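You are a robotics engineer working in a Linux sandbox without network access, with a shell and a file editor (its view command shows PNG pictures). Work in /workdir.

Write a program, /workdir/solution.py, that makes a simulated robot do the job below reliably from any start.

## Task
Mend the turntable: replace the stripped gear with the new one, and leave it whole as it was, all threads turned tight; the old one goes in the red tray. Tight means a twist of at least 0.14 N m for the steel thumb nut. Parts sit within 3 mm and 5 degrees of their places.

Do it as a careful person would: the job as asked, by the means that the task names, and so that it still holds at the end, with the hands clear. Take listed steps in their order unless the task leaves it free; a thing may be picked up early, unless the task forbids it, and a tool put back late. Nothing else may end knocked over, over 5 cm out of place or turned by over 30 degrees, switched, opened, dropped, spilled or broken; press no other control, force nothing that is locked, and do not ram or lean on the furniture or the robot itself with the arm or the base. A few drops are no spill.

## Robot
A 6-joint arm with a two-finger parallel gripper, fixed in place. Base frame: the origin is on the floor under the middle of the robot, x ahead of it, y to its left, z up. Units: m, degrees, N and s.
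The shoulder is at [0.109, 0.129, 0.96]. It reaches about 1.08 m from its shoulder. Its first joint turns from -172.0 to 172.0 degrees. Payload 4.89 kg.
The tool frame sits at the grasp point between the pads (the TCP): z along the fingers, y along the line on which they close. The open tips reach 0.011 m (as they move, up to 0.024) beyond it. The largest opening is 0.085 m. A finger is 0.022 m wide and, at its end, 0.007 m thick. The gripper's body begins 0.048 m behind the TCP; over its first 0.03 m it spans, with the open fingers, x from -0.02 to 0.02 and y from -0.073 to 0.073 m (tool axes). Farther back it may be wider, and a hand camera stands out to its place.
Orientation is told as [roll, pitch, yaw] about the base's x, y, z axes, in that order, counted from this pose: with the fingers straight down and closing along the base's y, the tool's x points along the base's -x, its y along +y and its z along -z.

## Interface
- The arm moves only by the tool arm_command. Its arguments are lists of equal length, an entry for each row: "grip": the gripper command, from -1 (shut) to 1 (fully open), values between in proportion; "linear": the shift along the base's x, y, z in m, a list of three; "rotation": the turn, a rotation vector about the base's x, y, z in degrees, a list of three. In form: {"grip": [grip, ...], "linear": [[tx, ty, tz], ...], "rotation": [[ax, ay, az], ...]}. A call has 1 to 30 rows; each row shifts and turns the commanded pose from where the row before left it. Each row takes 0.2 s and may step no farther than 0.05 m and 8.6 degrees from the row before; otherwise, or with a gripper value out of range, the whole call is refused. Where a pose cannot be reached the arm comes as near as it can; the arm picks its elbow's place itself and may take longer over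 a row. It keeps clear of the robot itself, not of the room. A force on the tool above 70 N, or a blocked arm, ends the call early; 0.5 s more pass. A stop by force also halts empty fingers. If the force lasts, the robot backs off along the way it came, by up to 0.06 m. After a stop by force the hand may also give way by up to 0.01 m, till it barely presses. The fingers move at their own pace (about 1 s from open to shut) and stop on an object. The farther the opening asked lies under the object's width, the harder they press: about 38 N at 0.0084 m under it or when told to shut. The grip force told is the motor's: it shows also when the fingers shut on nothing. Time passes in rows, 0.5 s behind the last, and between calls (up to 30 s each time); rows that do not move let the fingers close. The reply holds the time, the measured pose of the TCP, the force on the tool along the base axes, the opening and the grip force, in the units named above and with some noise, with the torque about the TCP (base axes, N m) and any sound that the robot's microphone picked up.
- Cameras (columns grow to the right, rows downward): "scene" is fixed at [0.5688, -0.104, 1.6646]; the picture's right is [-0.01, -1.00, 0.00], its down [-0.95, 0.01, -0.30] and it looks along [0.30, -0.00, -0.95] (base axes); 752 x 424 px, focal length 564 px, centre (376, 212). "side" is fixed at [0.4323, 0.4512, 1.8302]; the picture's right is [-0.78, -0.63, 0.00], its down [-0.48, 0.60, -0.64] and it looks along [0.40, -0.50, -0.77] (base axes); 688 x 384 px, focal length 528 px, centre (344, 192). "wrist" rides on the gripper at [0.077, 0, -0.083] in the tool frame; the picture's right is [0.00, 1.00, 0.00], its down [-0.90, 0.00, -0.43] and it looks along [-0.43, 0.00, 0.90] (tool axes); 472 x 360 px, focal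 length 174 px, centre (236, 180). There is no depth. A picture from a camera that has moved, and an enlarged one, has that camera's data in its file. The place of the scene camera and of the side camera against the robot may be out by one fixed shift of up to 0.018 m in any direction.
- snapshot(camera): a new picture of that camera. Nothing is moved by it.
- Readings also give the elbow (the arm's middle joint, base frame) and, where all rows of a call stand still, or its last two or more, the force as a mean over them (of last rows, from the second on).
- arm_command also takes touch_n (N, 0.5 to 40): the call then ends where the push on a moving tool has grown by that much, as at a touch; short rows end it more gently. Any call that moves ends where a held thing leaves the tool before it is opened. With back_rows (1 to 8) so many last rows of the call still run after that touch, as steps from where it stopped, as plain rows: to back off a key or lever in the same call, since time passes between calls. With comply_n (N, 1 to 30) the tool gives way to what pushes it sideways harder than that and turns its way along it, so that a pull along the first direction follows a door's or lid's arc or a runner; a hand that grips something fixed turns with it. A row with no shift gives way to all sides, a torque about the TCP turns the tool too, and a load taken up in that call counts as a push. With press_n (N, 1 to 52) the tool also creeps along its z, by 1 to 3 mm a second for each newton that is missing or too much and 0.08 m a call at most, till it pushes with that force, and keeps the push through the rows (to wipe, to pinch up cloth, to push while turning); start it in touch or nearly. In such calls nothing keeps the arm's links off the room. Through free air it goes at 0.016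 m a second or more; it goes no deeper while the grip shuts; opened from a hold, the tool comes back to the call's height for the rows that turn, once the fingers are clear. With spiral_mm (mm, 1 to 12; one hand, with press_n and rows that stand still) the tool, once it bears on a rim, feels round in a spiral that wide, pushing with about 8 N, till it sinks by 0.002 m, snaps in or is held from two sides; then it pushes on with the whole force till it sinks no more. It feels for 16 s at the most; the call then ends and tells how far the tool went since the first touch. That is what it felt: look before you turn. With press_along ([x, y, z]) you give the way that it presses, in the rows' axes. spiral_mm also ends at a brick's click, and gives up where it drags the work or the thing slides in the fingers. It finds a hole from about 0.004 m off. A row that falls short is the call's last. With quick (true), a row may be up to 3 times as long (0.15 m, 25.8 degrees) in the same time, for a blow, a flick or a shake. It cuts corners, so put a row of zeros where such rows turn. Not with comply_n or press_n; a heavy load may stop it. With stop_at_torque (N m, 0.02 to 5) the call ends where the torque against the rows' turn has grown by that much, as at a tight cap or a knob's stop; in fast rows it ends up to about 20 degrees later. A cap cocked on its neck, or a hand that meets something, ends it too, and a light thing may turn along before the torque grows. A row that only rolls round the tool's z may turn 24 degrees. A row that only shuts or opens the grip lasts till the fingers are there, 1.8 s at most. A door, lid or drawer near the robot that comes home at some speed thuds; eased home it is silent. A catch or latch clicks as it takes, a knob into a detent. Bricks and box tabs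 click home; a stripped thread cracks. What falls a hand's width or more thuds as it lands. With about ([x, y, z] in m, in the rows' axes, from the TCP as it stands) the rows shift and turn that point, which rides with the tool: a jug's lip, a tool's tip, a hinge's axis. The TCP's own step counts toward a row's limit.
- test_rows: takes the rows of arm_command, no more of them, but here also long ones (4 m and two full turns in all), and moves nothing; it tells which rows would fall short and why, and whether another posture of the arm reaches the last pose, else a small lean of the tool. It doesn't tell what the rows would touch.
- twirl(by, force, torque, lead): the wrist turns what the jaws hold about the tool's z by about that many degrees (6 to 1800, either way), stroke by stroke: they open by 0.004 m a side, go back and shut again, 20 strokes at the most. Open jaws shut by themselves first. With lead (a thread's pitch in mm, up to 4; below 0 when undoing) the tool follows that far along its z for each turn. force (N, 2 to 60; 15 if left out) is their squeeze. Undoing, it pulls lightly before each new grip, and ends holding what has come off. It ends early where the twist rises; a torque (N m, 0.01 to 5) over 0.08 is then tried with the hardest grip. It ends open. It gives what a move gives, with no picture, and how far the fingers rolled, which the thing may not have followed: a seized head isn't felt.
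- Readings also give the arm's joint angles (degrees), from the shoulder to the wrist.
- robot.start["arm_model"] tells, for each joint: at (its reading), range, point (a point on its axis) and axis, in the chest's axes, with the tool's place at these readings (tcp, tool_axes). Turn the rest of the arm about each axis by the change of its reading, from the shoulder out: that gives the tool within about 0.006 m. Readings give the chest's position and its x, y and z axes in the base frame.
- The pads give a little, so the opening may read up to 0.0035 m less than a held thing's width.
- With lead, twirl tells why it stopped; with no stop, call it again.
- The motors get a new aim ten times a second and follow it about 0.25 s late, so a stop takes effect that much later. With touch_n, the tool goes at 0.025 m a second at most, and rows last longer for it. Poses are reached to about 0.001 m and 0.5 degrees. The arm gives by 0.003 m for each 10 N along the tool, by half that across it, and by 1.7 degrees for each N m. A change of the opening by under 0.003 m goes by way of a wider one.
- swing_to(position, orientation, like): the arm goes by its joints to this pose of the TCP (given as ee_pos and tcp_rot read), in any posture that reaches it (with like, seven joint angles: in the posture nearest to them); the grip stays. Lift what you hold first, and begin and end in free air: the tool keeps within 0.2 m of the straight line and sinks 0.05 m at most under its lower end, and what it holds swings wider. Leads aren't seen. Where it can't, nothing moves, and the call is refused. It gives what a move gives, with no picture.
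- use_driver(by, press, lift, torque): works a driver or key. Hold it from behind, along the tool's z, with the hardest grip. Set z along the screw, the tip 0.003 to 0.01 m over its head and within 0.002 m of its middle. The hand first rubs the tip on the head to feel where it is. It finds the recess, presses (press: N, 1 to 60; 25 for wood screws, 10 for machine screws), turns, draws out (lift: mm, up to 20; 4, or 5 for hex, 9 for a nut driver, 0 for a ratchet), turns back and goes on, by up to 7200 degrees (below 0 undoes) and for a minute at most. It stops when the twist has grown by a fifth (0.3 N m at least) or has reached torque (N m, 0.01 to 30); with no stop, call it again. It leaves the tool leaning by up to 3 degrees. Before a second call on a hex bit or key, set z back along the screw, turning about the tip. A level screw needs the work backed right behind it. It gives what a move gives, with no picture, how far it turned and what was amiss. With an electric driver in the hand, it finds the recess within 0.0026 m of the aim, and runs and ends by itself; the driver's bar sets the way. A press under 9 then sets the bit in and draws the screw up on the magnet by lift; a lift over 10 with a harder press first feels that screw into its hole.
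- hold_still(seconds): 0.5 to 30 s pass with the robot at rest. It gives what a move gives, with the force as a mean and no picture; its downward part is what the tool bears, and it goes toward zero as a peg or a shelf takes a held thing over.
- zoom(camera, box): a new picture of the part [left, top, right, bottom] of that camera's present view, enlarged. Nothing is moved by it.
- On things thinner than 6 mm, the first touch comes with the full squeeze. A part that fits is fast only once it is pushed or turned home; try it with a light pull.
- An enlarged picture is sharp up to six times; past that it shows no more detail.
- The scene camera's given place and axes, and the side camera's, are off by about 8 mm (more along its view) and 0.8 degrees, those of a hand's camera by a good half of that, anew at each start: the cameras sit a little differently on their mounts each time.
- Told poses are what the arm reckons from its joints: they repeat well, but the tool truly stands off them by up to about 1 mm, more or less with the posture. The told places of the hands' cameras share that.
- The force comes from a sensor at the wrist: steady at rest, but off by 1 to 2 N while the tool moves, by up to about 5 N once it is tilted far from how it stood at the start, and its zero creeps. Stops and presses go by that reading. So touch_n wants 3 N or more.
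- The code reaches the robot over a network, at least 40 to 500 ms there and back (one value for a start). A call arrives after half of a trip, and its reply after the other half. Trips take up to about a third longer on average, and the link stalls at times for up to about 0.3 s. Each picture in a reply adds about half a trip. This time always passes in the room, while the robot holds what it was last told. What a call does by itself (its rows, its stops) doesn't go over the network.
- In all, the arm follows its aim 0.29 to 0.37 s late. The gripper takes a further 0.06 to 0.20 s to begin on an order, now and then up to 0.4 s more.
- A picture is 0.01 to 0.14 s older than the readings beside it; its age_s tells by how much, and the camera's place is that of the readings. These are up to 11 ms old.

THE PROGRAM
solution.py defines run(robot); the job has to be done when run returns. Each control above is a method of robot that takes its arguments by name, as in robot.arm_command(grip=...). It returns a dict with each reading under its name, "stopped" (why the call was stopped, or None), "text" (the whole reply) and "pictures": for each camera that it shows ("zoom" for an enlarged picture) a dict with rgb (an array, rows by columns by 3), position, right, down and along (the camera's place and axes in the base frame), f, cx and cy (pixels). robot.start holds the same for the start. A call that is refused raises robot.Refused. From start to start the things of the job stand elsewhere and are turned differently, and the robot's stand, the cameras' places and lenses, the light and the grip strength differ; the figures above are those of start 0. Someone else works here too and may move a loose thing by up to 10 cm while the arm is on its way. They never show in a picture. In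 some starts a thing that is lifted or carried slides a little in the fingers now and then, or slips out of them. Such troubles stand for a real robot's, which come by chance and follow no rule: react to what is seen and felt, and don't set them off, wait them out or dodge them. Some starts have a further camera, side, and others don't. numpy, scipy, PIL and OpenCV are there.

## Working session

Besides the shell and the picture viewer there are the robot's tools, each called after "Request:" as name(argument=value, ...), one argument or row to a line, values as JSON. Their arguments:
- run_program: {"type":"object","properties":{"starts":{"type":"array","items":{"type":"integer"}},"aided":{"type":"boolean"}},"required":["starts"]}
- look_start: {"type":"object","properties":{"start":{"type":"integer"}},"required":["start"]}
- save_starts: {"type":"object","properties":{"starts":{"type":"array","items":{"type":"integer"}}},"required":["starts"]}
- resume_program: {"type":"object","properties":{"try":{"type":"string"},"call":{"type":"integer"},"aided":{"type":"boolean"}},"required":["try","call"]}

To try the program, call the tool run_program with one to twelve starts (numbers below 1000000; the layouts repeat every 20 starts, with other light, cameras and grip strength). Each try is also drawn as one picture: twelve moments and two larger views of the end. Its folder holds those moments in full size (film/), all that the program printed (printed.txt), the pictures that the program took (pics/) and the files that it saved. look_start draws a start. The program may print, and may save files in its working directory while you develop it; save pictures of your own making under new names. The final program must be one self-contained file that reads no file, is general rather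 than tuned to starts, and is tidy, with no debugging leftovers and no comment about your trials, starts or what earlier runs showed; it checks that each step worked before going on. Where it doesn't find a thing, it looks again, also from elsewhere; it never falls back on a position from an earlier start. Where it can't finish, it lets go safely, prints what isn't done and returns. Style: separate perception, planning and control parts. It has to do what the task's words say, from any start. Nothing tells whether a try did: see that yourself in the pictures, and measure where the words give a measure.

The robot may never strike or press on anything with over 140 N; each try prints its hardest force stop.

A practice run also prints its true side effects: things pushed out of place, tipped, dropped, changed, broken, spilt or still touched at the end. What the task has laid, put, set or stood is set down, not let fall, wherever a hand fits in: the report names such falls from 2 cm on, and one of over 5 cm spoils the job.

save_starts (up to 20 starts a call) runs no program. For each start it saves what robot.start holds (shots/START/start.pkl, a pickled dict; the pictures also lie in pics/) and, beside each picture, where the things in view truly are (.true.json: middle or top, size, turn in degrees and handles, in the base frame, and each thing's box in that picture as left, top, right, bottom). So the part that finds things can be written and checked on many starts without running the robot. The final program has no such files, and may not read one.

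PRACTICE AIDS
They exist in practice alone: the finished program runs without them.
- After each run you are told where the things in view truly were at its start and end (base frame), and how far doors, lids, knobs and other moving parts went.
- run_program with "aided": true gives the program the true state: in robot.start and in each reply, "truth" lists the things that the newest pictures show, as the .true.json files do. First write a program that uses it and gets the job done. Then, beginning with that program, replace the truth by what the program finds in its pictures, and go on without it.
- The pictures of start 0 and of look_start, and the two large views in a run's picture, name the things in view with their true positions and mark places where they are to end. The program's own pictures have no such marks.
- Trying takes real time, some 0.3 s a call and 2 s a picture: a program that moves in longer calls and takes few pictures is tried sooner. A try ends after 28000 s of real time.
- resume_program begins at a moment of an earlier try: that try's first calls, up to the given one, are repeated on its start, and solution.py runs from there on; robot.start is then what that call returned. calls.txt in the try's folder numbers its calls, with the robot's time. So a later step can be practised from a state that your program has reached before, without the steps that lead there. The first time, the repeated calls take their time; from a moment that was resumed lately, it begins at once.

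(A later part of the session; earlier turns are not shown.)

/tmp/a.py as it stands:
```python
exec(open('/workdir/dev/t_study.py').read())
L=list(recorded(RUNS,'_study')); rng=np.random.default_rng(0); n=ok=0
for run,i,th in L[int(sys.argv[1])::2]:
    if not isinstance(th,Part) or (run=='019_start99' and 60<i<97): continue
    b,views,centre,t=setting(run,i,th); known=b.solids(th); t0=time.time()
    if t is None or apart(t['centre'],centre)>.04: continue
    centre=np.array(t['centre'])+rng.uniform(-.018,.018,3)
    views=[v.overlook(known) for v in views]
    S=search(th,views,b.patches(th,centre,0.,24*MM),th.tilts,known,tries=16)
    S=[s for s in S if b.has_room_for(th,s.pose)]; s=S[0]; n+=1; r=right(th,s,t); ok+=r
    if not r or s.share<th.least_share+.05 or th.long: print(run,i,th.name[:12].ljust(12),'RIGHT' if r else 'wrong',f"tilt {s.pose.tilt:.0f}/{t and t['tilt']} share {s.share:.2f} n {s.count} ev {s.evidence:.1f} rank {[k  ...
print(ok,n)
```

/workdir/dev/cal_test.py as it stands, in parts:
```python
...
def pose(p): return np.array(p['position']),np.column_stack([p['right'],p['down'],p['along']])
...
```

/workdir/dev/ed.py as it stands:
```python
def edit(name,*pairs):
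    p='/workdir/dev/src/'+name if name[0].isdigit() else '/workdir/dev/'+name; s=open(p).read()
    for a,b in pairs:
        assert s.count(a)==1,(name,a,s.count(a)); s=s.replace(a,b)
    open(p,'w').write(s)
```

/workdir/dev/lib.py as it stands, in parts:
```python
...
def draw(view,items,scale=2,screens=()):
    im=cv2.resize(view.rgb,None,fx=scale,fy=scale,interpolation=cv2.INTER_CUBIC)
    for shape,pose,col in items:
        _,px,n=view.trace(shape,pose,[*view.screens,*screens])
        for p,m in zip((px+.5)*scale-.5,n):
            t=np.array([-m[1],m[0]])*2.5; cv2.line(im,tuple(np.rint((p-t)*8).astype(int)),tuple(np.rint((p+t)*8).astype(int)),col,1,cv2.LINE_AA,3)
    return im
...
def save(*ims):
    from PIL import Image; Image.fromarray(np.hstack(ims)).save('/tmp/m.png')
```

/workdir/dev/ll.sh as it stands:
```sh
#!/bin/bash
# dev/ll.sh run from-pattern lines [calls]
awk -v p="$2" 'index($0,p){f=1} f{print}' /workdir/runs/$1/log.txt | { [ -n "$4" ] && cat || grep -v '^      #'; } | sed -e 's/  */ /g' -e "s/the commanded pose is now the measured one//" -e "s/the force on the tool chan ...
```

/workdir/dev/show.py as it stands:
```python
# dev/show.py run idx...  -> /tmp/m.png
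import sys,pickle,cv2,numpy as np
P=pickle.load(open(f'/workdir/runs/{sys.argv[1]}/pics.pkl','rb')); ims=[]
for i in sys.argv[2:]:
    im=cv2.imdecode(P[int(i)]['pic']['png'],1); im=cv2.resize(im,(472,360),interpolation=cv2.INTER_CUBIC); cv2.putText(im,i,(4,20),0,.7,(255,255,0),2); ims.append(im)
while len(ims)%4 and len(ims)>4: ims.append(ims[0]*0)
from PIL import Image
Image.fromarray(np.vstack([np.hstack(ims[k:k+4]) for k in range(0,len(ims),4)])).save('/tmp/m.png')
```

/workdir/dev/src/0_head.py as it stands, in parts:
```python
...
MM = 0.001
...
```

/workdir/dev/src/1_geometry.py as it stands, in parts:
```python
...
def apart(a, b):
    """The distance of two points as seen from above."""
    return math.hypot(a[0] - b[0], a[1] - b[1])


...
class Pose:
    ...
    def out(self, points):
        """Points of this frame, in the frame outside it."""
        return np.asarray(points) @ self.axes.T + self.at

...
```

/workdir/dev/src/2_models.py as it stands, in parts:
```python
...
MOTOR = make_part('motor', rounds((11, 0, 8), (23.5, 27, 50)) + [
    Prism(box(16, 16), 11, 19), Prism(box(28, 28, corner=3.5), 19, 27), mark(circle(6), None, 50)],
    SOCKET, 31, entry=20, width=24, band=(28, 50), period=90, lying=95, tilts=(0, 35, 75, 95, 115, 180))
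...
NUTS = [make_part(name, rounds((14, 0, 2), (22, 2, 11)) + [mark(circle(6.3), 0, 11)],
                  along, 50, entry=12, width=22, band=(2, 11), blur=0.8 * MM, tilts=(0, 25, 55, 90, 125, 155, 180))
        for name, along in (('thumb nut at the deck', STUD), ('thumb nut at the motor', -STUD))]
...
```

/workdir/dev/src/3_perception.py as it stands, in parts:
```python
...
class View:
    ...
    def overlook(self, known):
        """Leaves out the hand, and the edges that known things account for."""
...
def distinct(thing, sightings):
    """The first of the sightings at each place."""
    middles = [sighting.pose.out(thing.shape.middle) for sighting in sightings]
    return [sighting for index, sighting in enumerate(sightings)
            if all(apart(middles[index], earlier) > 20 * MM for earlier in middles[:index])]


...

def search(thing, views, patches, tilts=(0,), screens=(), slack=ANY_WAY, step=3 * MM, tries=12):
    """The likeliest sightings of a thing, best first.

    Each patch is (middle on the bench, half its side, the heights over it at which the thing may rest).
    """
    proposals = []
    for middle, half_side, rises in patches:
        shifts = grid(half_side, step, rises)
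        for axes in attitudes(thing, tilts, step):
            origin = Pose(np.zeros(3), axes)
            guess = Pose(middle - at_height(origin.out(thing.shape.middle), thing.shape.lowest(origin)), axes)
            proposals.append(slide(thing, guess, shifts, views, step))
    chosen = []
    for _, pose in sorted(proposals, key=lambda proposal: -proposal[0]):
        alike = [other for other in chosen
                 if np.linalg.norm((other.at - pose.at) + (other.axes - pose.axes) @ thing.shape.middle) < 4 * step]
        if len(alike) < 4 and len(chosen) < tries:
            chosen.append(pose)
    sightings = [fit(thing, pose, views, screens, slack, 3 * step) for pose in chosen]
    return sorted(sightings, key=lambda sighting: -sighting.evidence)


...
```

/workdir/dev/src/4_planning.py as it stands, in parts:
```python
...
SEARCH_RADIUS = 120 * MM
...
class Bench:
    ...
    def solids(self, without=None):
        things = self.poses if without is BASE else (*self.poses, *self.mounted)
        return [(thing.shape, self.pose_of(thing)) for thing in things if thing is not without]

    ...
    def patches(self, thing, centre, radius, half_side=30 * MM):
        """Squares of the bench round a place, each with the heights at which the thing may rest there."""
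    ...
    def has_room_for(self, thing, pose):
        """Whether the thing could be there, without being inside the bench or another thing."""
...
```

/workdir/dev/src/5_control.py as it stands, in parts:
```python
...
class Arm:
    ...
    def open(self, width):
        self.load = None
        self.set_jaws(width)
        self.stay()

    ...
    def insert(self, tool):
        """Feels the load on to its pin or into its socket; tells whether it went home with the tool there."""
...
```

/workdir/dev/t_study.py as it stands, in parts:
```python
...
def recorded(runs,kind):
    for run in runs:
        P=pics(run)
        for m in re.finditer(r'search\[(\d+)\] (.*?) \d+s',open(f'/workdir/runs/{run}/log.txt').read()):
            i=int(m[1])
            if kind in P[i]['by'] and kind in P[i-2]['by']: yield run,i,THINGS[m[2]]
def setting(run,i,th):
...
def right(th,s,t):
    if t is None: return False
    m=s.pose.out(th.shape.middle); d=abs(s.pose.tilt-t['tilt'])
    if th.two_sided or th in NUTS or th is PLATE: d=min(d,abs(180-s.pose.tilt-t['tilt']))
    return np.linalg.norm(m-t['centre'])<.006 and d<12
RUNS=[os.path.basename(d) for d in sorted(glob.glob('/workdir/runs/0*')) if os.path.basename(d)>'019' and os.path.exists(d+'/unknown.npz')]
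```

```bash
cd /workdir && cat > /tmp/b.py <<'E'
exec(open('/workdir/dev/t_study.py').read())
rows=[]
for run,i,th in (('019_start86',91,MOTOR),('019_start86',79,MOTOR),('020_start103',210,NUTS[0]),('019_start88',135,NUTS[1])):
    b,views,centre,t=setting(run,i,th); print(t['centre'],t['tilt'],t['yaw'])
    if i==135:
        S=search(th,views,b.patches(th,np.array(t['centre']),0.,24*MM),th.tilts,b.solids(th),tries=16)
        for s in S[:6]: print(s.pose.out(th.shape.middle)*1e3,s.pose.tilt,s.share,s.count)
        rows.append(np.hstack([cv2.resize(draw(v,[(th.shape,S[0].pose,(0,255,0))])[120:480,220:700],(472,360)) for v in views]))
    else: rows.append(np.hstack([cv2.resize(v.rgb,(472,360)) for v in views]))
from PIL import Image; Image.fromarray(np.vstack(rows)).save('/tmp/m.png')
E
python /tmp/b.py; grep -n -A4 "search\[210\]" runs/020_start103/log.txt | cut -c1-200
```

```text
[0.824, -0.13, 0.845] 114 -90.0
[0.908, -0.156, 0.846] 114 -150.0
[0.662, 0.121, 0.746] 5 -148.0
[0.725, -0.258, 0.745] 0 -122.0
[ 725.79 -258.44  747.25] 164.33977584987304 0.48578806759176785 65
[ 723.91 -257.97  747.45] 169.25425106153747 0.46094741388972477 75
[ 725.7  -259.56  746.94] 160.90427854934393 0.4627711461359727 66
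[ 724.6  -256.95  746.61] 164.67231887294224 0.45314176224852104 72
842:  search[210] thumb nut at the deck 1s 
843-      [645.4 124.3 754.5] tilt 90 yaw -188 share 0.34 n 29 | true-est [22.  -4.1 -8.5] yaw -0.0 tilt 5/90 
844-      [673.6 139.3 749.8] tilt 155 yaw -0 share 0.40 n 3 | true-est [-13.9 -18.2   1.2] yaw -0.0 tilt 5/155
845-      # 749 1575.2 30 d[ 0.   0.  43.5] r[   0.    0. -232.] [0.6607, 0.1207, 0.9188] [0.1, 0.1, -82.6] F [-0.3, 0.1, 0.1] w 0.008  
846-      # 750 1576.3 2 d[0.  0.  1.5] r[ 0.  0. -8.] [0.6607, 0.1206, 0.9197] [0.1, 0.1, -90.2] F [0.6, 0.2, -0.2] w 0.008  
```

View /tmp/m.png

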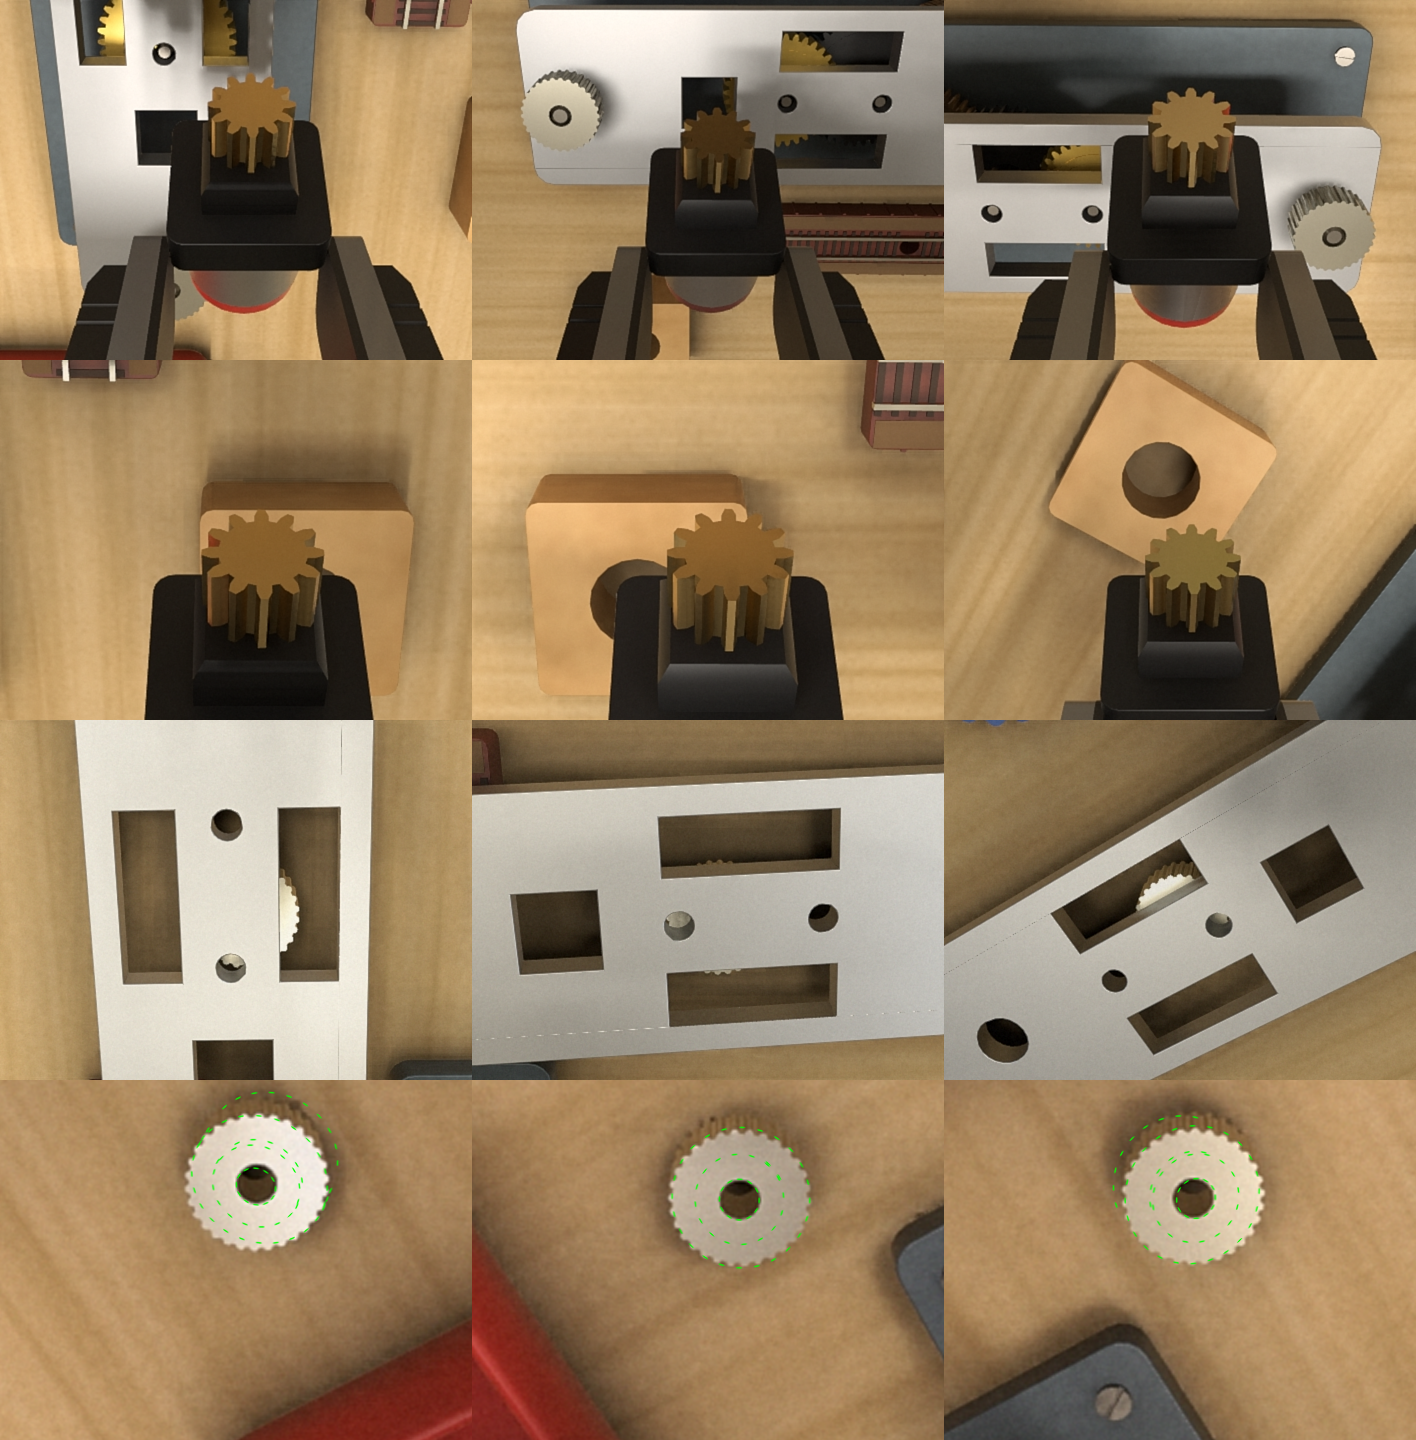

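```bash
cd /workdir && python - <<'E'
import sys; sys.path.insert(0,'/workdir/dev'); from ed import edit
edit('3_perception.py',
("""    chosen = []
    for _, pose in sorted(proposals, key=lambda proposal: -proposal[0]):
        alike = [other for other in chosen
                 if np.linalg.norm((other.at - pose.at) + (other.axes - pose.axes) @ thing.shape.middle) < 4 * step]
        if len(alike) < 4 and len(chosen) < tries:
            chosen.append(pose)
""","""    chosen, axis = [], 0 if thing.long else 2
    for _, pose in sorted(proposals, key=lambda proposal: -proposal[0]):
        near = [other for other in chosen
                if np.linalg.norm(other.out(thing.shape.middle) - pose.out(thing.shape.middle)) < 4 * step]
        alike = [other for other in near if other.axes[:, axis] @ pose.axes[:, axis] > 0.5]
        if len(near) < 8 and len(alike) < 3:
            chosen.append(pose)
        if len(chosen) == tries:
            break
"""),("step=3 * MM, tries=12)","step=3 * MM, tries=16)"))
E
export OMP_NUM_THREADS=1; (python /tmp/a.py 0 > /tmp/a0.txt & python /tmp/a.py 1 > /tmp/a1.txt; wait); cat /tmp/a0.txt /tmp/a1.txt | grep -v "plat RIGHT"
cat > /tmp/c.py <<'E'
exec(open('/workdir/dev/t_study.py').read())
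L=list(recorded(RUNS,'_scan'))+[('020_start101',49,NUTS[1])]; n=ok=0
for run,i,th in L[int(sys.argv[1])::2]:
    if not isinstance(th,Part) or (run=='019_start99' and 60<i<97) or (run=='019_start86' and i>40): continue
    b,views,centre,t=setting(run,i,th); known=b.solids(th); t0=time.time()
    if t is None or apart(t['centre'],centre)>.13: continue
    centre=np.array(t['centre'])+np.random.default_rng(i).uniform(-.03,.03,3)
    views=[v.overlook(known) for v in views]
    S=search(th,views,b.patches(th,centre,SEARCH_RADIUS if i!=49 else 0),th.tilts,known,step=max(3 * MM, th.shape.radius / 15),tries=24)
    S=distinct(th,[s for s in S if b.has_room_for(th,s.pose)]); s=S[0]
    print(run,i,th.name[:12].ljust(12),'RIGHT' if right(th,s,t) else 'wrong',f"tilt {s.pose.tilt:.0f}/{t and t['tilt']} share {s.share:.2f} n {s.count} ev {s.evidence:.1f} rank {[k for k,q in enumerate(S) if apart(q.pose.out(th.shape.middle),t['centre'])<.02][:1]} {time.time()-t0:.0f}s",flush=True)
E
(python /tmp/c.py 0 > /tmp/a0.txt & python /tmp/c.py 1 > /tmp/a1.txt; wait); cat /tmp/a0.txt /tmp/a1.txt
```

```text
019_start86 17 deck         RIGHT tilt 0/0 share 0.68 n 444 ev 9.1 rank [0] 4s
019_start86 91 motor        wrong tilt 3/114 share 0.23 n 58 ev -0.2 rank [] 4s
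019_start97 17 deck         RIGHT tilt 0/0 share 0.71 n 434 ev 9.6 rank [0] 5s
020_start102 145 thumb nut at wrong tilt 15/0 share 0.49 n 48 ev 1.7 rank [] 2s
020_start102 185 motor        RIGHT tilt 113/112 share 0.46 n 108 ev 2.2 rank [0] 4s
020_start103 210 thumb nut at wrong tilt 91/5 share 0.35 n 30 ev 0.5 rank [] 2s
66 69
019_start86 79 motor        wrong tilt 2/114 share 0.24 n 101 ev -0.1 rank [] 3s
020_start102 17 deck         RIGHT tilt 0/0 share 0.55 n 395 ev 5.9 rank [0] 16s
020_start102 152 thumb nut at wrong tilt 12/0 share 0.74 n 47 ev 3.3 rank [1] 1s
020_start107 17 deck         RIGHT tilt 89/90 share 0.62 n 161 ev 4.7 rank [0] 12s
68 70
019_start86 30 motor        RIGHT tilt 96/96 share 0.51 n 122 ev 2.9 rank [0] 32s
019_start92 33 thumb nut at RIGHT tilt 3/180 share 0.64 n 43 ev 2.6 rank [0] 7s
019_start97 87 brass gear   RIGHT tilt 179/180 share 0.51 n 96 ev 2.6 rank [0] 12s
020_start101 39 thumb nut at RIGHT tilt 4/0 share 0.69 n 42 ev 2.8 rank [0] 7s
020_start102 182 motor        RIGHT tilt 111/112 share 0.37 n 95 ev 1.2 rank [0] 43s
020_start103 155 new gear     RIGHT tilt 3/3 share 0.48 n 115 ev 2.5 rank [0] 16s
020_start103 229 bearing plat RIGHT tilt 3/3 share 0.70 n 251 ev 7.1 rank [0] 33s
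020_start104 180 deck         RIGHT tilt 178/180 share 0.84 n 107 ev 6.1 rank [0] 31s
020_start107 20 deck         RIGHT tilt 90/90 share 0.65 n 251 ev 6.3 rank [0] 63s
019_start88 28 motor        RIGHT tilt 96/96 share 0.51 n 109 ev 2.7 rank [0] 48s
019_start97 34 thumb nut at RIGHT tilt 11/180 share 0.69 n 48 ev 3.0 rank [0] 7s
019_start99 46 bearing plat RIGHT tilt 2/178 share 0.81 n 368 ev 10.8 rank [0] 55s
019_start99 101 stripped gea RIGHT tilt 121/121 share 0.54 n 87 ev 2.8 rank [0] 9s
020_start101 52 thumb nut at RIGHT tilt 51/51 share 0.58 n 54 ev 2.4 rank [0] 12s
020_start103 88 black gear   RIGHT tilt 177/180 share 0.46 n 83 ev 1.9 rank [0] 15s
020_start103 213 thumb nut at wrong tilt 155/5 share 0.00 n 0 ev -0.0 rank [] 9s
020_start104 65 stripped gea RIGHT tilt 115/115 share 0.51 n 86 ev 2.4 rank [0] 12s
020_start106 67 bearing plat RIGHT tilt 53/53 share 0.62 n 396 ev 7.3 rank [0] 65s
020_start101 49 thumb nut at RIGHT tilt 51/51 share 0.64 n 55 ev 2.9 rank [0] 1s
```

```bash
cd /workdir && W=200 dev/ll.sh 020_start102 "== fitting the thumb nut at the deck" 62 c | cut -c1-200; python dev/show.py 020_start102 141 142 143 144 145 150 151 152
```

```text
== fitting the thumb nut at the deck 983.4 # 535
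 pick thumb nut at the deck [921.3 118.7 767.6] yaw -90 lean 0 -> [841. 62. 823.6] yaw -90 lean 0
 # 536 987.5 10 d[ 80.2 149.5 0. ] r[ 0. 0. -0.1] [0.9213, 0.1186, 0.8642] [0.0, -0.1, -90.0] F [0.3, -0.8, -0.7] w 0.0357 
 look[139] thumb nut at the deck share 0.78 n 51 shift [-0. -0.1 0. ] spin -0.0 | true-est [-0.3 0.4 -0.2] yaw 0.0 tilt 0/0
 # 538 988.6 1 d[ 0. -0.1 0.1] r[0. 0. 0.] [0.9213, 0.1183, 0.8646] [0.0, -0.1, -90.0] F [0.5, -0.3, -0.3] w 0.0357 
 # 539 993.4 20 d[ 0. 0. -97.] r[0. 0. 0.] [0.9211, 0.1184, 0.7678] [0.0, -0.1, -90.0] F [0.1, 0.2, 0.2] w 0.0357 {'touch_n': 6} 
 look[140] thumb nut at the deck share 0.83 n 51 shift [-0.5 0. -0. ] spin 0.0 | true-est [ 0.2 0.4 -0.2] yaw 0.0 tilt 0/0
 # 541 994.6 1 d[-0.4 0. -0.1] r[ 0.1 0. -0.1] [0.9211, 0.1184, 0.7676] [0.0, -0.1, -90.0] F [0.2, 0.1, 0.1] w 0.0357 
 # 542 995.9 1 d[0. 0. 0.] r[0. 0. 0.] [0.9211, 0.1184, 0.7676] [0.0, -0.1, -90.0] F [0.4, 0.0, 0.0] w 0.0216 ['mean force: [0.13, 0.02, 0.01]']
 # 543 998.0 7 d[ 0. 0. 34.] r[0. 0. 0.] [0.9211, 0.1182, 0.8017] [0.0, -0.1, -90.0] F [0.0, 0.2, -1.4] w 0.0216 {'touch_n': 7} 
 # 544 1000.0 6 d[-79.9 -56.6 40. ] r[0. 0. 0.] [0.8406, 0.0618, 0.8424] [0.1, -0.1, -90.0] F [0.4, -0.1, -1.1] w 0.0216 
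 look[141] turntable share 0.59 n 457 shift [-0.2 -0.7 0. ] spin 0.1 | true-est [-0.7 1.1 0.3] yaw 0.0 tilt 0/0
 # 546 1001.3 1 d[-0.2 -0.7 -0.2] r[0. 0. 0.1] [0.8407, 0.061, 0.8418] [0.0, -0.1, -90.0] F [0.6, -0.1, -0.8] w 0.0216 
 grip[142] thumb nut at the deck ok share 0.55 across 0.2 d [-1.3 -0. 2. ] 0.5 | true-est [-0.7 -0.2 0.6] yaw 0.0 tilt 0/0
 # 548 1002.5 1 d[0. 0. 0.] r[0. 0. 0.] [0.8407, 0.061, 0.8418] [0.0, -0.1, -90.0] F [0.3, 0.0, -0.8] w 0.0216 ['mean force: [0.29, -0.16, -0.91]']
 # 549 1005.5 11 d[0. 0. 0.] r[ 0. 0. 252.7] [0.8411, 0.0612, 0.841] [0.1, 0.3, 162.4] F [0.5, -0.7, -0.7] w 0.0216 
 # 550 1006.8 3 d[0. 0. 0.] r[0. 0. 0.] [0.8411, 0.0612, 0.8411] [0.1, 0.3, 162.4] F [0.1, -0.2, -1.0] w 0.0216 ['mean force: [0.13, -0.44, -0.77]']
 # 551 1007.7 1 d[ 0. 0. -2.] r[0. 0. 0.] [0.8408, 0.0611, 0.8387] [0.1, 0.3, 162.4] F [0.2, 0.0, -0.5] w 0.0216 {'touch_n': 6} 
 # 552 1009.9 11 d[ 0. 0. -21.] r[0. 0. 0.] [0.8408, 0.0614, 0.8298] [0.1, 0.3, 162.4] F [0.1, -0.2, -1.4] w 0.0216 {'touch_n': 5} ["stopped in row 8: touch; the commanded pose now lies on the row's l
 # 553 1015.3 3 d[0. 0. 0.] r[0. 0. 0.] [0.8387, 0.0625, 0.8253] [0.0, 1.1, 162.3] F [0.0, -0.6, 0.0] w 0.0216 {'press_n': 8, 'spiral_mm': 3, 'press_along': [0, 0, -1]} ['mean force: [0.12, 0.94, 6.48
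 # 554 1016.6 4 d[ 0. 0. -6.7] r[0. 0. 0.] [0.8387, 0.0625, 0.8253] [0.0, 1.0, 162.3] F [0.6, -0.1, 0.3] w 0.0216 {'touch_n': 5} ["stopped in row 3: touch; the commanded pose now lies on the row's lin
 # 555 1021.2 3 d[0. 0. 0.] r[0. 0. 0.] [0.8369, 0.0626, 0.8253] [-0.1, 1.5, 162.3] F [-3.7, 0.0, 0.1] w 0.0216 {'press_n': 8, 'spiral_mm': 3, 'press_along': [0, 0, -1]} ['mean force: [-0.7, -0.24, 6.
 # 556 1022.6 4 d[ 0. 0. -6.7] r[0. 0. 0.] [0.8369, 0.0626, 0.8253] [-0.1, 1.4, 162.3] F [-2.1, 0.5, 0.4] w 0.0216 {'touch_n': 5} ["stopped in row 4: touch; the commanded pose now lies on the row's li
 # 557 1027.6 3 d[0. 0. 0.] r[0. 0. 0.] [0.8347, 0.0629, 0.825] [-0.3, 2.2, 161.8] F [-4.8, 0.6, 1.1] w 0.0216 {'press_n': 8, 'spiral_mm': 3, 'press_along': [0, 0, -1]} ['mean force: [-1.12, 0.09, 6.6
 insert False [-6. 1.8 1.4]
 SETBACK it does not go home 1027.6 # 557
 # 558 1029.2 4 d[ 0. 0. 16.8] r[0. 0. 0.] [0.8351, 0.0629, 0.8251] [-0.2, 2.1, 161.8] F [-1.0, 0.4, -0.7] w 0.0216 {'touch_n': 7} ["stopped in row 3: touch; the commanded pose now lies on the row's l
 # 559 1030.6 3 d[0. 0. 0.] r[0. 0. 0.] [0.8351, 0.063, 0.8251] [-0.1, 2.1, 161.8] F [-3.7, 1.0, -0.3] w 0.0216 ['mean force: [-2.92, 0.93, -0.33]']
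 # 560 1031.7 4 d[ 0. 0. 16.7] r[0. 0. 0.] [0.8358, 0.0629, 0.8249] [-0.2, 2.1, 161.8] F [-0.2, 0.0, -0.2] w 0.0216 {'touch_n': 7} ["stopped in row 3: touch; the commanded pose now lies on the row's l
 # 561 1033.0 3 d[0. 0. 0.] r[0. 0. 0.] [0.8359, 0.0628, 0.8249] [-0.2, 2.1, 161.8] F [-3.6, 0.6, 0.0] w 0.0216 ['mean force: [-2.02, 0.39, -0.25]']
 # 562 1034.2 4 d[ 0. 0. 16.9] r[0. 0. 0.] [0.8362, 0.0629, 0.8249] [-0.3, 2.2, 161.8] F [0.7, -0.1, -0.9] w 0.0216 {'touch_n': 7} ["stopped in row 3: touch; the commanded pose now lies on the row's l
 # 563 1035.5 3 d[0. 0. 0.] r[0. 0. 0.] [0.8362, 0.0629, 0.8249] [-0.3, 2.2, 161.8] F [1.4, 0.0, -0.2] w 0.0216 ['mean force: [1.26, 0.04, -0.44]']
 # 564 1036.6 4 d[ 0. 0. 16.9] r[0. 0. 0.] [0.8358, 0.063, 0.8249] [-0.2, 2.1, 161.8] F [-1.3, -0.3, -0.1] w 0.0216 {'touch_n': 7} ["stopped in row 3: touch; the commanded pose now lies on the row's l
 # 565 1037.9 3 d[0. 0. 0.] r[0. 0. 0.] [0.8358, 0.063, 0.8249] [-0.2, 2.1, 161.8] F [-0.4, -0.3, -0.2] w 0.0216 ['mean force: [-0.27, -0.04, -0.58]']
 # 566 1038.8 1 d[0. 0. 0.1] r[0. 0. 0.] [0.8358, 0.0629, 0.8249] [-0.2, 2.1, 161.8] F [-0.2, -0.1, -0.3] w 0.0216 {'touch_n': 12} 
 # 567 1039.9 10 d[ 0. 0. -47.2] r[0. 0. 0.] [0.8358, 0.063, 0.8249] [-0.2, 2.2, 161.8] F [0.3, -0.2, 0.0] w 0.0216 {'touch_n': 5} ["stopped in row 2: touch; the commanded pose now lies on the row's l
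 set_down 57.1
 # 568 1041.2 1 d[0. 0. 0.] r[0. 0. 0.] [0.8366, 0.0627, 0.825] [-0.2, 2.2, 161.8] F [0.2, -0.2, -0.6] w 0.0363 ['mean force: [0.33, -0.22, -0.37]']
 SETBACK it sticks on the way up 1041.2 # 568
 # 569 1042.4 1 d[ 0. 0. 39.8] r[0. 0. 0.] [0.8364, 0.063, 0.865] [-0.3, 2.4, 161.8] F [0.2, -0.2, -0.7] w 0.0363 
 # 570 1049.5 30 d[ 1.3 -0.2 9.2] r[ 5.4 1.2 -235.5] [0.8371, 0.0625, 0.8736] [0.1, -0.2, -73.8] F [0.0, -0.2, -0.5] w 0.0072 
 # 571 1050.9 3 d[0. 0. 0.7] r[ 0.1 0.1 -16.3] [0.8372, 0.0625, 0.8744] [0.1, -0.2, -89.9] F [0.3, -0.6, -0.6] w 0.0072 
 # 573 1054.4 13 d[0. 0.1 0.1] r[ 0. 0. 90.1] [0.8377, 0.0624, 0.8748] [-0.1, -0.1, 0.0] F [-0.1, 0.0, -0.8] w 0.0072 
 # 575 1059.5 21 d[0. 0. 0.] r[ 0. 0. 150.] [0.8377, 0.0627, 0.8749] [0.0, 0.0, 150.1] F [0.2, -0.5, -0.2] w 0.0072 
 search[145] thumb nut at the deck 1s 
 [836.7 62.4 795.7] tilt 1 yaw 0 share 0.69 n 51 | true-est [-0.7 0.5 -0.2] yaw 0.0 tilt 0/1 
 [836.3 33.3 767.9] tilt 90 yaw 85 share 0.00 n 0 | true-est [-0.9 24.3 33.1] yaw 0.0 tilt 0/90
 enter thumb nut at the deck [836.6 62.4 795.7] tilt 1 yaw -18 
 # 577 1067.4 30 d[ 3.6 -88.4 30.9] r[ 0. 0. -232.] [0.8411, -0.026, 0.9063] [-0.1, 0.1, -82.1] F [0.5, -0.1, -0.4] w 0.0072 
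 # 578 1068.5 2 d[ 0.2 -3. 1.1] r[ 0. 0. -8.] [0.8413, -0.0293, 0.907] [-0.1, 0.1, -89.9] F [0.5, 0.2, -0.6] w 0.0072 
 look[146] turntable share 0.73 n 523 shift [-1.6 0.8 0. ] spin 1.1 | true-est [-1.1 1.3 0.3] yaw -0.0 tilt 0/0
 # 580 1071.6 10 d[ 1.3 158.4 -32.2] r[0. 0. 1.] [0.8423, 0.1293, 0.8747] [-0.2, 0.0, -89.3] F [-0.2, -0.9, -0.2] w 0.0072 
 look[147] index disc share 0.70 n 63 shift [-0. -0.1 0. ] spin 0.0 | true-est [-1.1 0.4 0.3] yaw -0.0 tilt 0/0
 pick thumb nut at the deck [837. 63. 823.7] yaw -95 lean 1 -> [916.4 121.1 767.6] yaw 14 lean 0
 # 582 1074.8 6 d[ -4.6 -66.7 -6. ] r[-1.3 0.7 -6. ] [0.8378, 0.0626, 0.8683] [-0.5, -1.0, -94.9] F [0.4, -0.1, -0.5] w 0.036 
 look[148] thumb nut at the deck share 0.73 n 51 shift [-0.2 0.2 -0. ] spin 0.0 | true-est [-0.5 0.3 -0.2] yaw 0.0 tilt 0/1
 # 584 1075.9 1 d[-0.2 0.3 0.1] r[ 0. 0.1 -0.1] [0.8378, 0.0628, 0.8684] [-0.5, -1.1, -94.9] F [0.4, -0.1, -0.1] w 0.036 
 # 585 1077.4 4 d[0. 0. 0.] r[ 0. 0. -78.1] [0.8375, 0.063, 0.8682] [-0.9, -1.2, -173.4] F [-0.1, -0.2, -0.4] w 0.036 
 # 586 1080.1 10 d[ -0.6 0. -45. ] r[0. 0. 0.] [0.8372, 0.0634, 0.8233] [-0.9, -1.2, -173.2] F [-0.1, -0.5, -0.1] w 0.036 {'touch_n': 6} 
 # 587 1081.4 3 d[0. 0. 0.] r[0. 0. 0.] [0.8372, 0.0634, 0.8234] [-0.9, -1.2, -173.2] F [0.2, -0.4, 0.0] w 0.036 ['mean force: [0.16, -0.28, 0.09]']
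 # 588 1082.9 1 d[0. 0. 0.] r[0. 0. 0.] [0.8374, 0.0625, 0.8234] [-0.8, -1.2, -173.2] F [0.1, -2.8, 0.0] w 0.0219 ['mean force: [0.09, -2.0, 0.0]']
 # 589 1086.6 15 d[0. 0. 0.] r[ 0. 0. 336.] [0.8375, 0.0621, 0.823] [-0.8, -1.5, 162.8] F [-2.0, -2.2, -0.5] w 0.0216 
```

View /tmp/m.png

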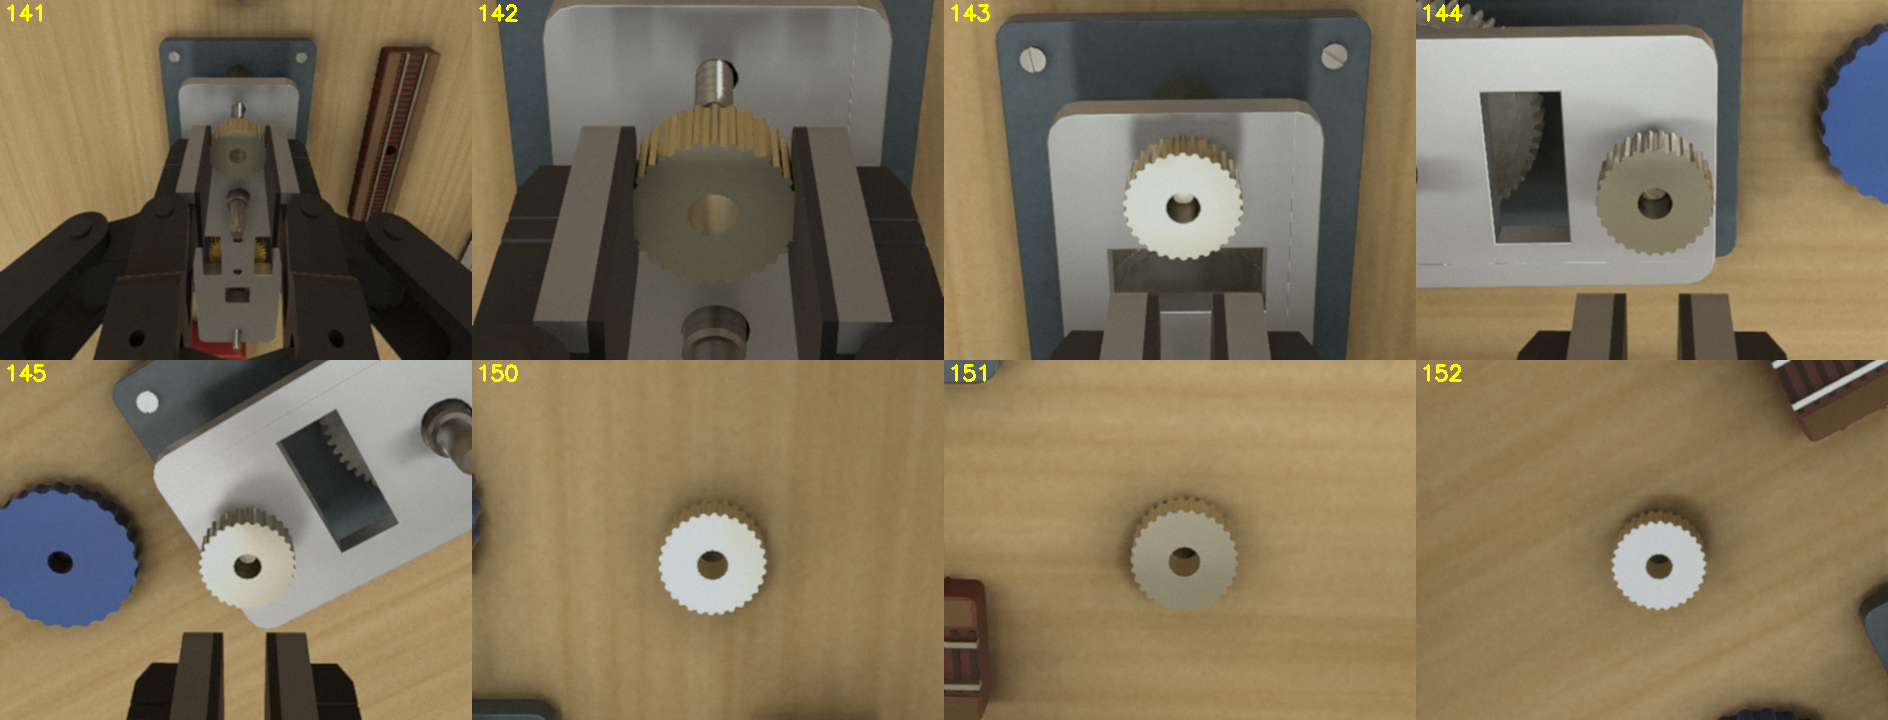

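```bash
cd /workdir && for f in runs/01[5-9]_*/log.txt runs/020_*/log.txt; do awk -v f=$f '/^==/{t=$4" "$5} /spiral_mm/{s++} /  insert/{print t, "|", s+0, $0, substr(f,6,12); s=0} /^  pick/{s=0}' $f; done > /tmp/ins.txt; for p in thumb "new gear" black brass bearing motor index deck; do echo "== $p"; grep "^$p" /tmp/ins.txt | sed -e 's/.*| //' -e 's/[][]/ /g' | awk '{printf "%s%s%s ", $6, ($1>0?"s"$1:""), ($3=="False"?"F("$7")":"")} END{print ""}'; done; grep -h -m1 "spiral_mm" runs/020_start102/log.txt | cut -c1-600; sed -n '/# 553 /p;/# 555 /p' runs/020_start102/log.txt | cut -c150-
```

```text
== thumb
-0.4 -0.2 -0.2 -0.1 0.1 -0.4 -0. 0.2 -0.2 0.2 -0.1 0.1 1.1s1 -0.2 0.2 -0.1 0.2 -0.3s1 -5.F(019_start92/) -5.1F(019_start92/) -4.6F(019_start92/) -5.3F(019_start92/) -5.6F(019_start97/) -5.1F(019_start97/) -4.7F(019_start97/) -5.3F(019_start97/) -5.2F(019_start97/) -5.1F(019_start97/) -4.6F(019_start97/) 1.4s3F(020_start102) 0.1 -0.1 -0.3 -0.2 -0.2 -0.1 
== new gear
-0.2 0. 0. -0.1 -0. -0.2 -0.2 -0.1 0.3s1 -0. -0.2 -0.2 0.2 -0. 1.5s3F(020_start103) -0.2 -0.1s1 
== black
-0.1 -0.2s1 -0.1 0.1 0.1 0.2 -0.1s1 -0.2 -0. -0.2 0.2 -0.1 0.5 -0.1 0.2 0.2 
== brass
-0.s1 -0.4 0. -0.2 0.1 -0.2 -0.4s1 0.1 -0.1s1 -0.2 -0.1 0.1 0. -0.1 0.1 -0.1 
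== bearing
0.5s2 0.s1 0.2 0.3 -0.1 0.2 0.1 0.2 -0.2 0.1 -0.4 0.4 0.2 0.1 
== motor
-0. -0.1 0.2 0.1 0. -0.1 0.2 0.4 0. -0.1 
== index
-0.1 0.3 -0.2 0. 0.3 0.2 0.1 -0.1 -0.1 -0.2 
== deck
-0.2 0.1 0.2 -0.2 0.2 0.2 0.3 0.1 -0.2 
      # 553 1015.3 3 d[0. 0. 0.] r[0. 0. 0.] [0.8387, 0.0625, 0.8253] [0.0, 1.1, 162.3] F [0.0, -0.6, 0.0] w 0.0216 {'press_n': 8, 'spiral_mm': 3, 'press_along': [0, 0, -1]} ['mean force: [0.12, 0.94, 6.48]', 'the tool went since the first touch: [-0.0017, 0.0003, -0.0001]', 'stopped in row 3: it sank and bears again, or is held from two sides; the commanded pose is now the measured one']
ress_along': [0, 0, -1]} ['mean force: [0.12, 0.94, 6.48]', 'the tool went since the first touch: [-0.0017, 0.0003, -0.0001]', 'stopped in row 3: it sank and bears again, or is held from two sides; the commanded pose is now the measured one']
press_along': [0, 0, -1]} ['mean force: [-0.7, -0.24, 6.68]', 'the tool went since the first touch: [-0.0019, 0.0003, -0.0001]', 'stopped in row 3: it sank and bears again, or is held from two sides; the commanded pose is now the measured one']
```

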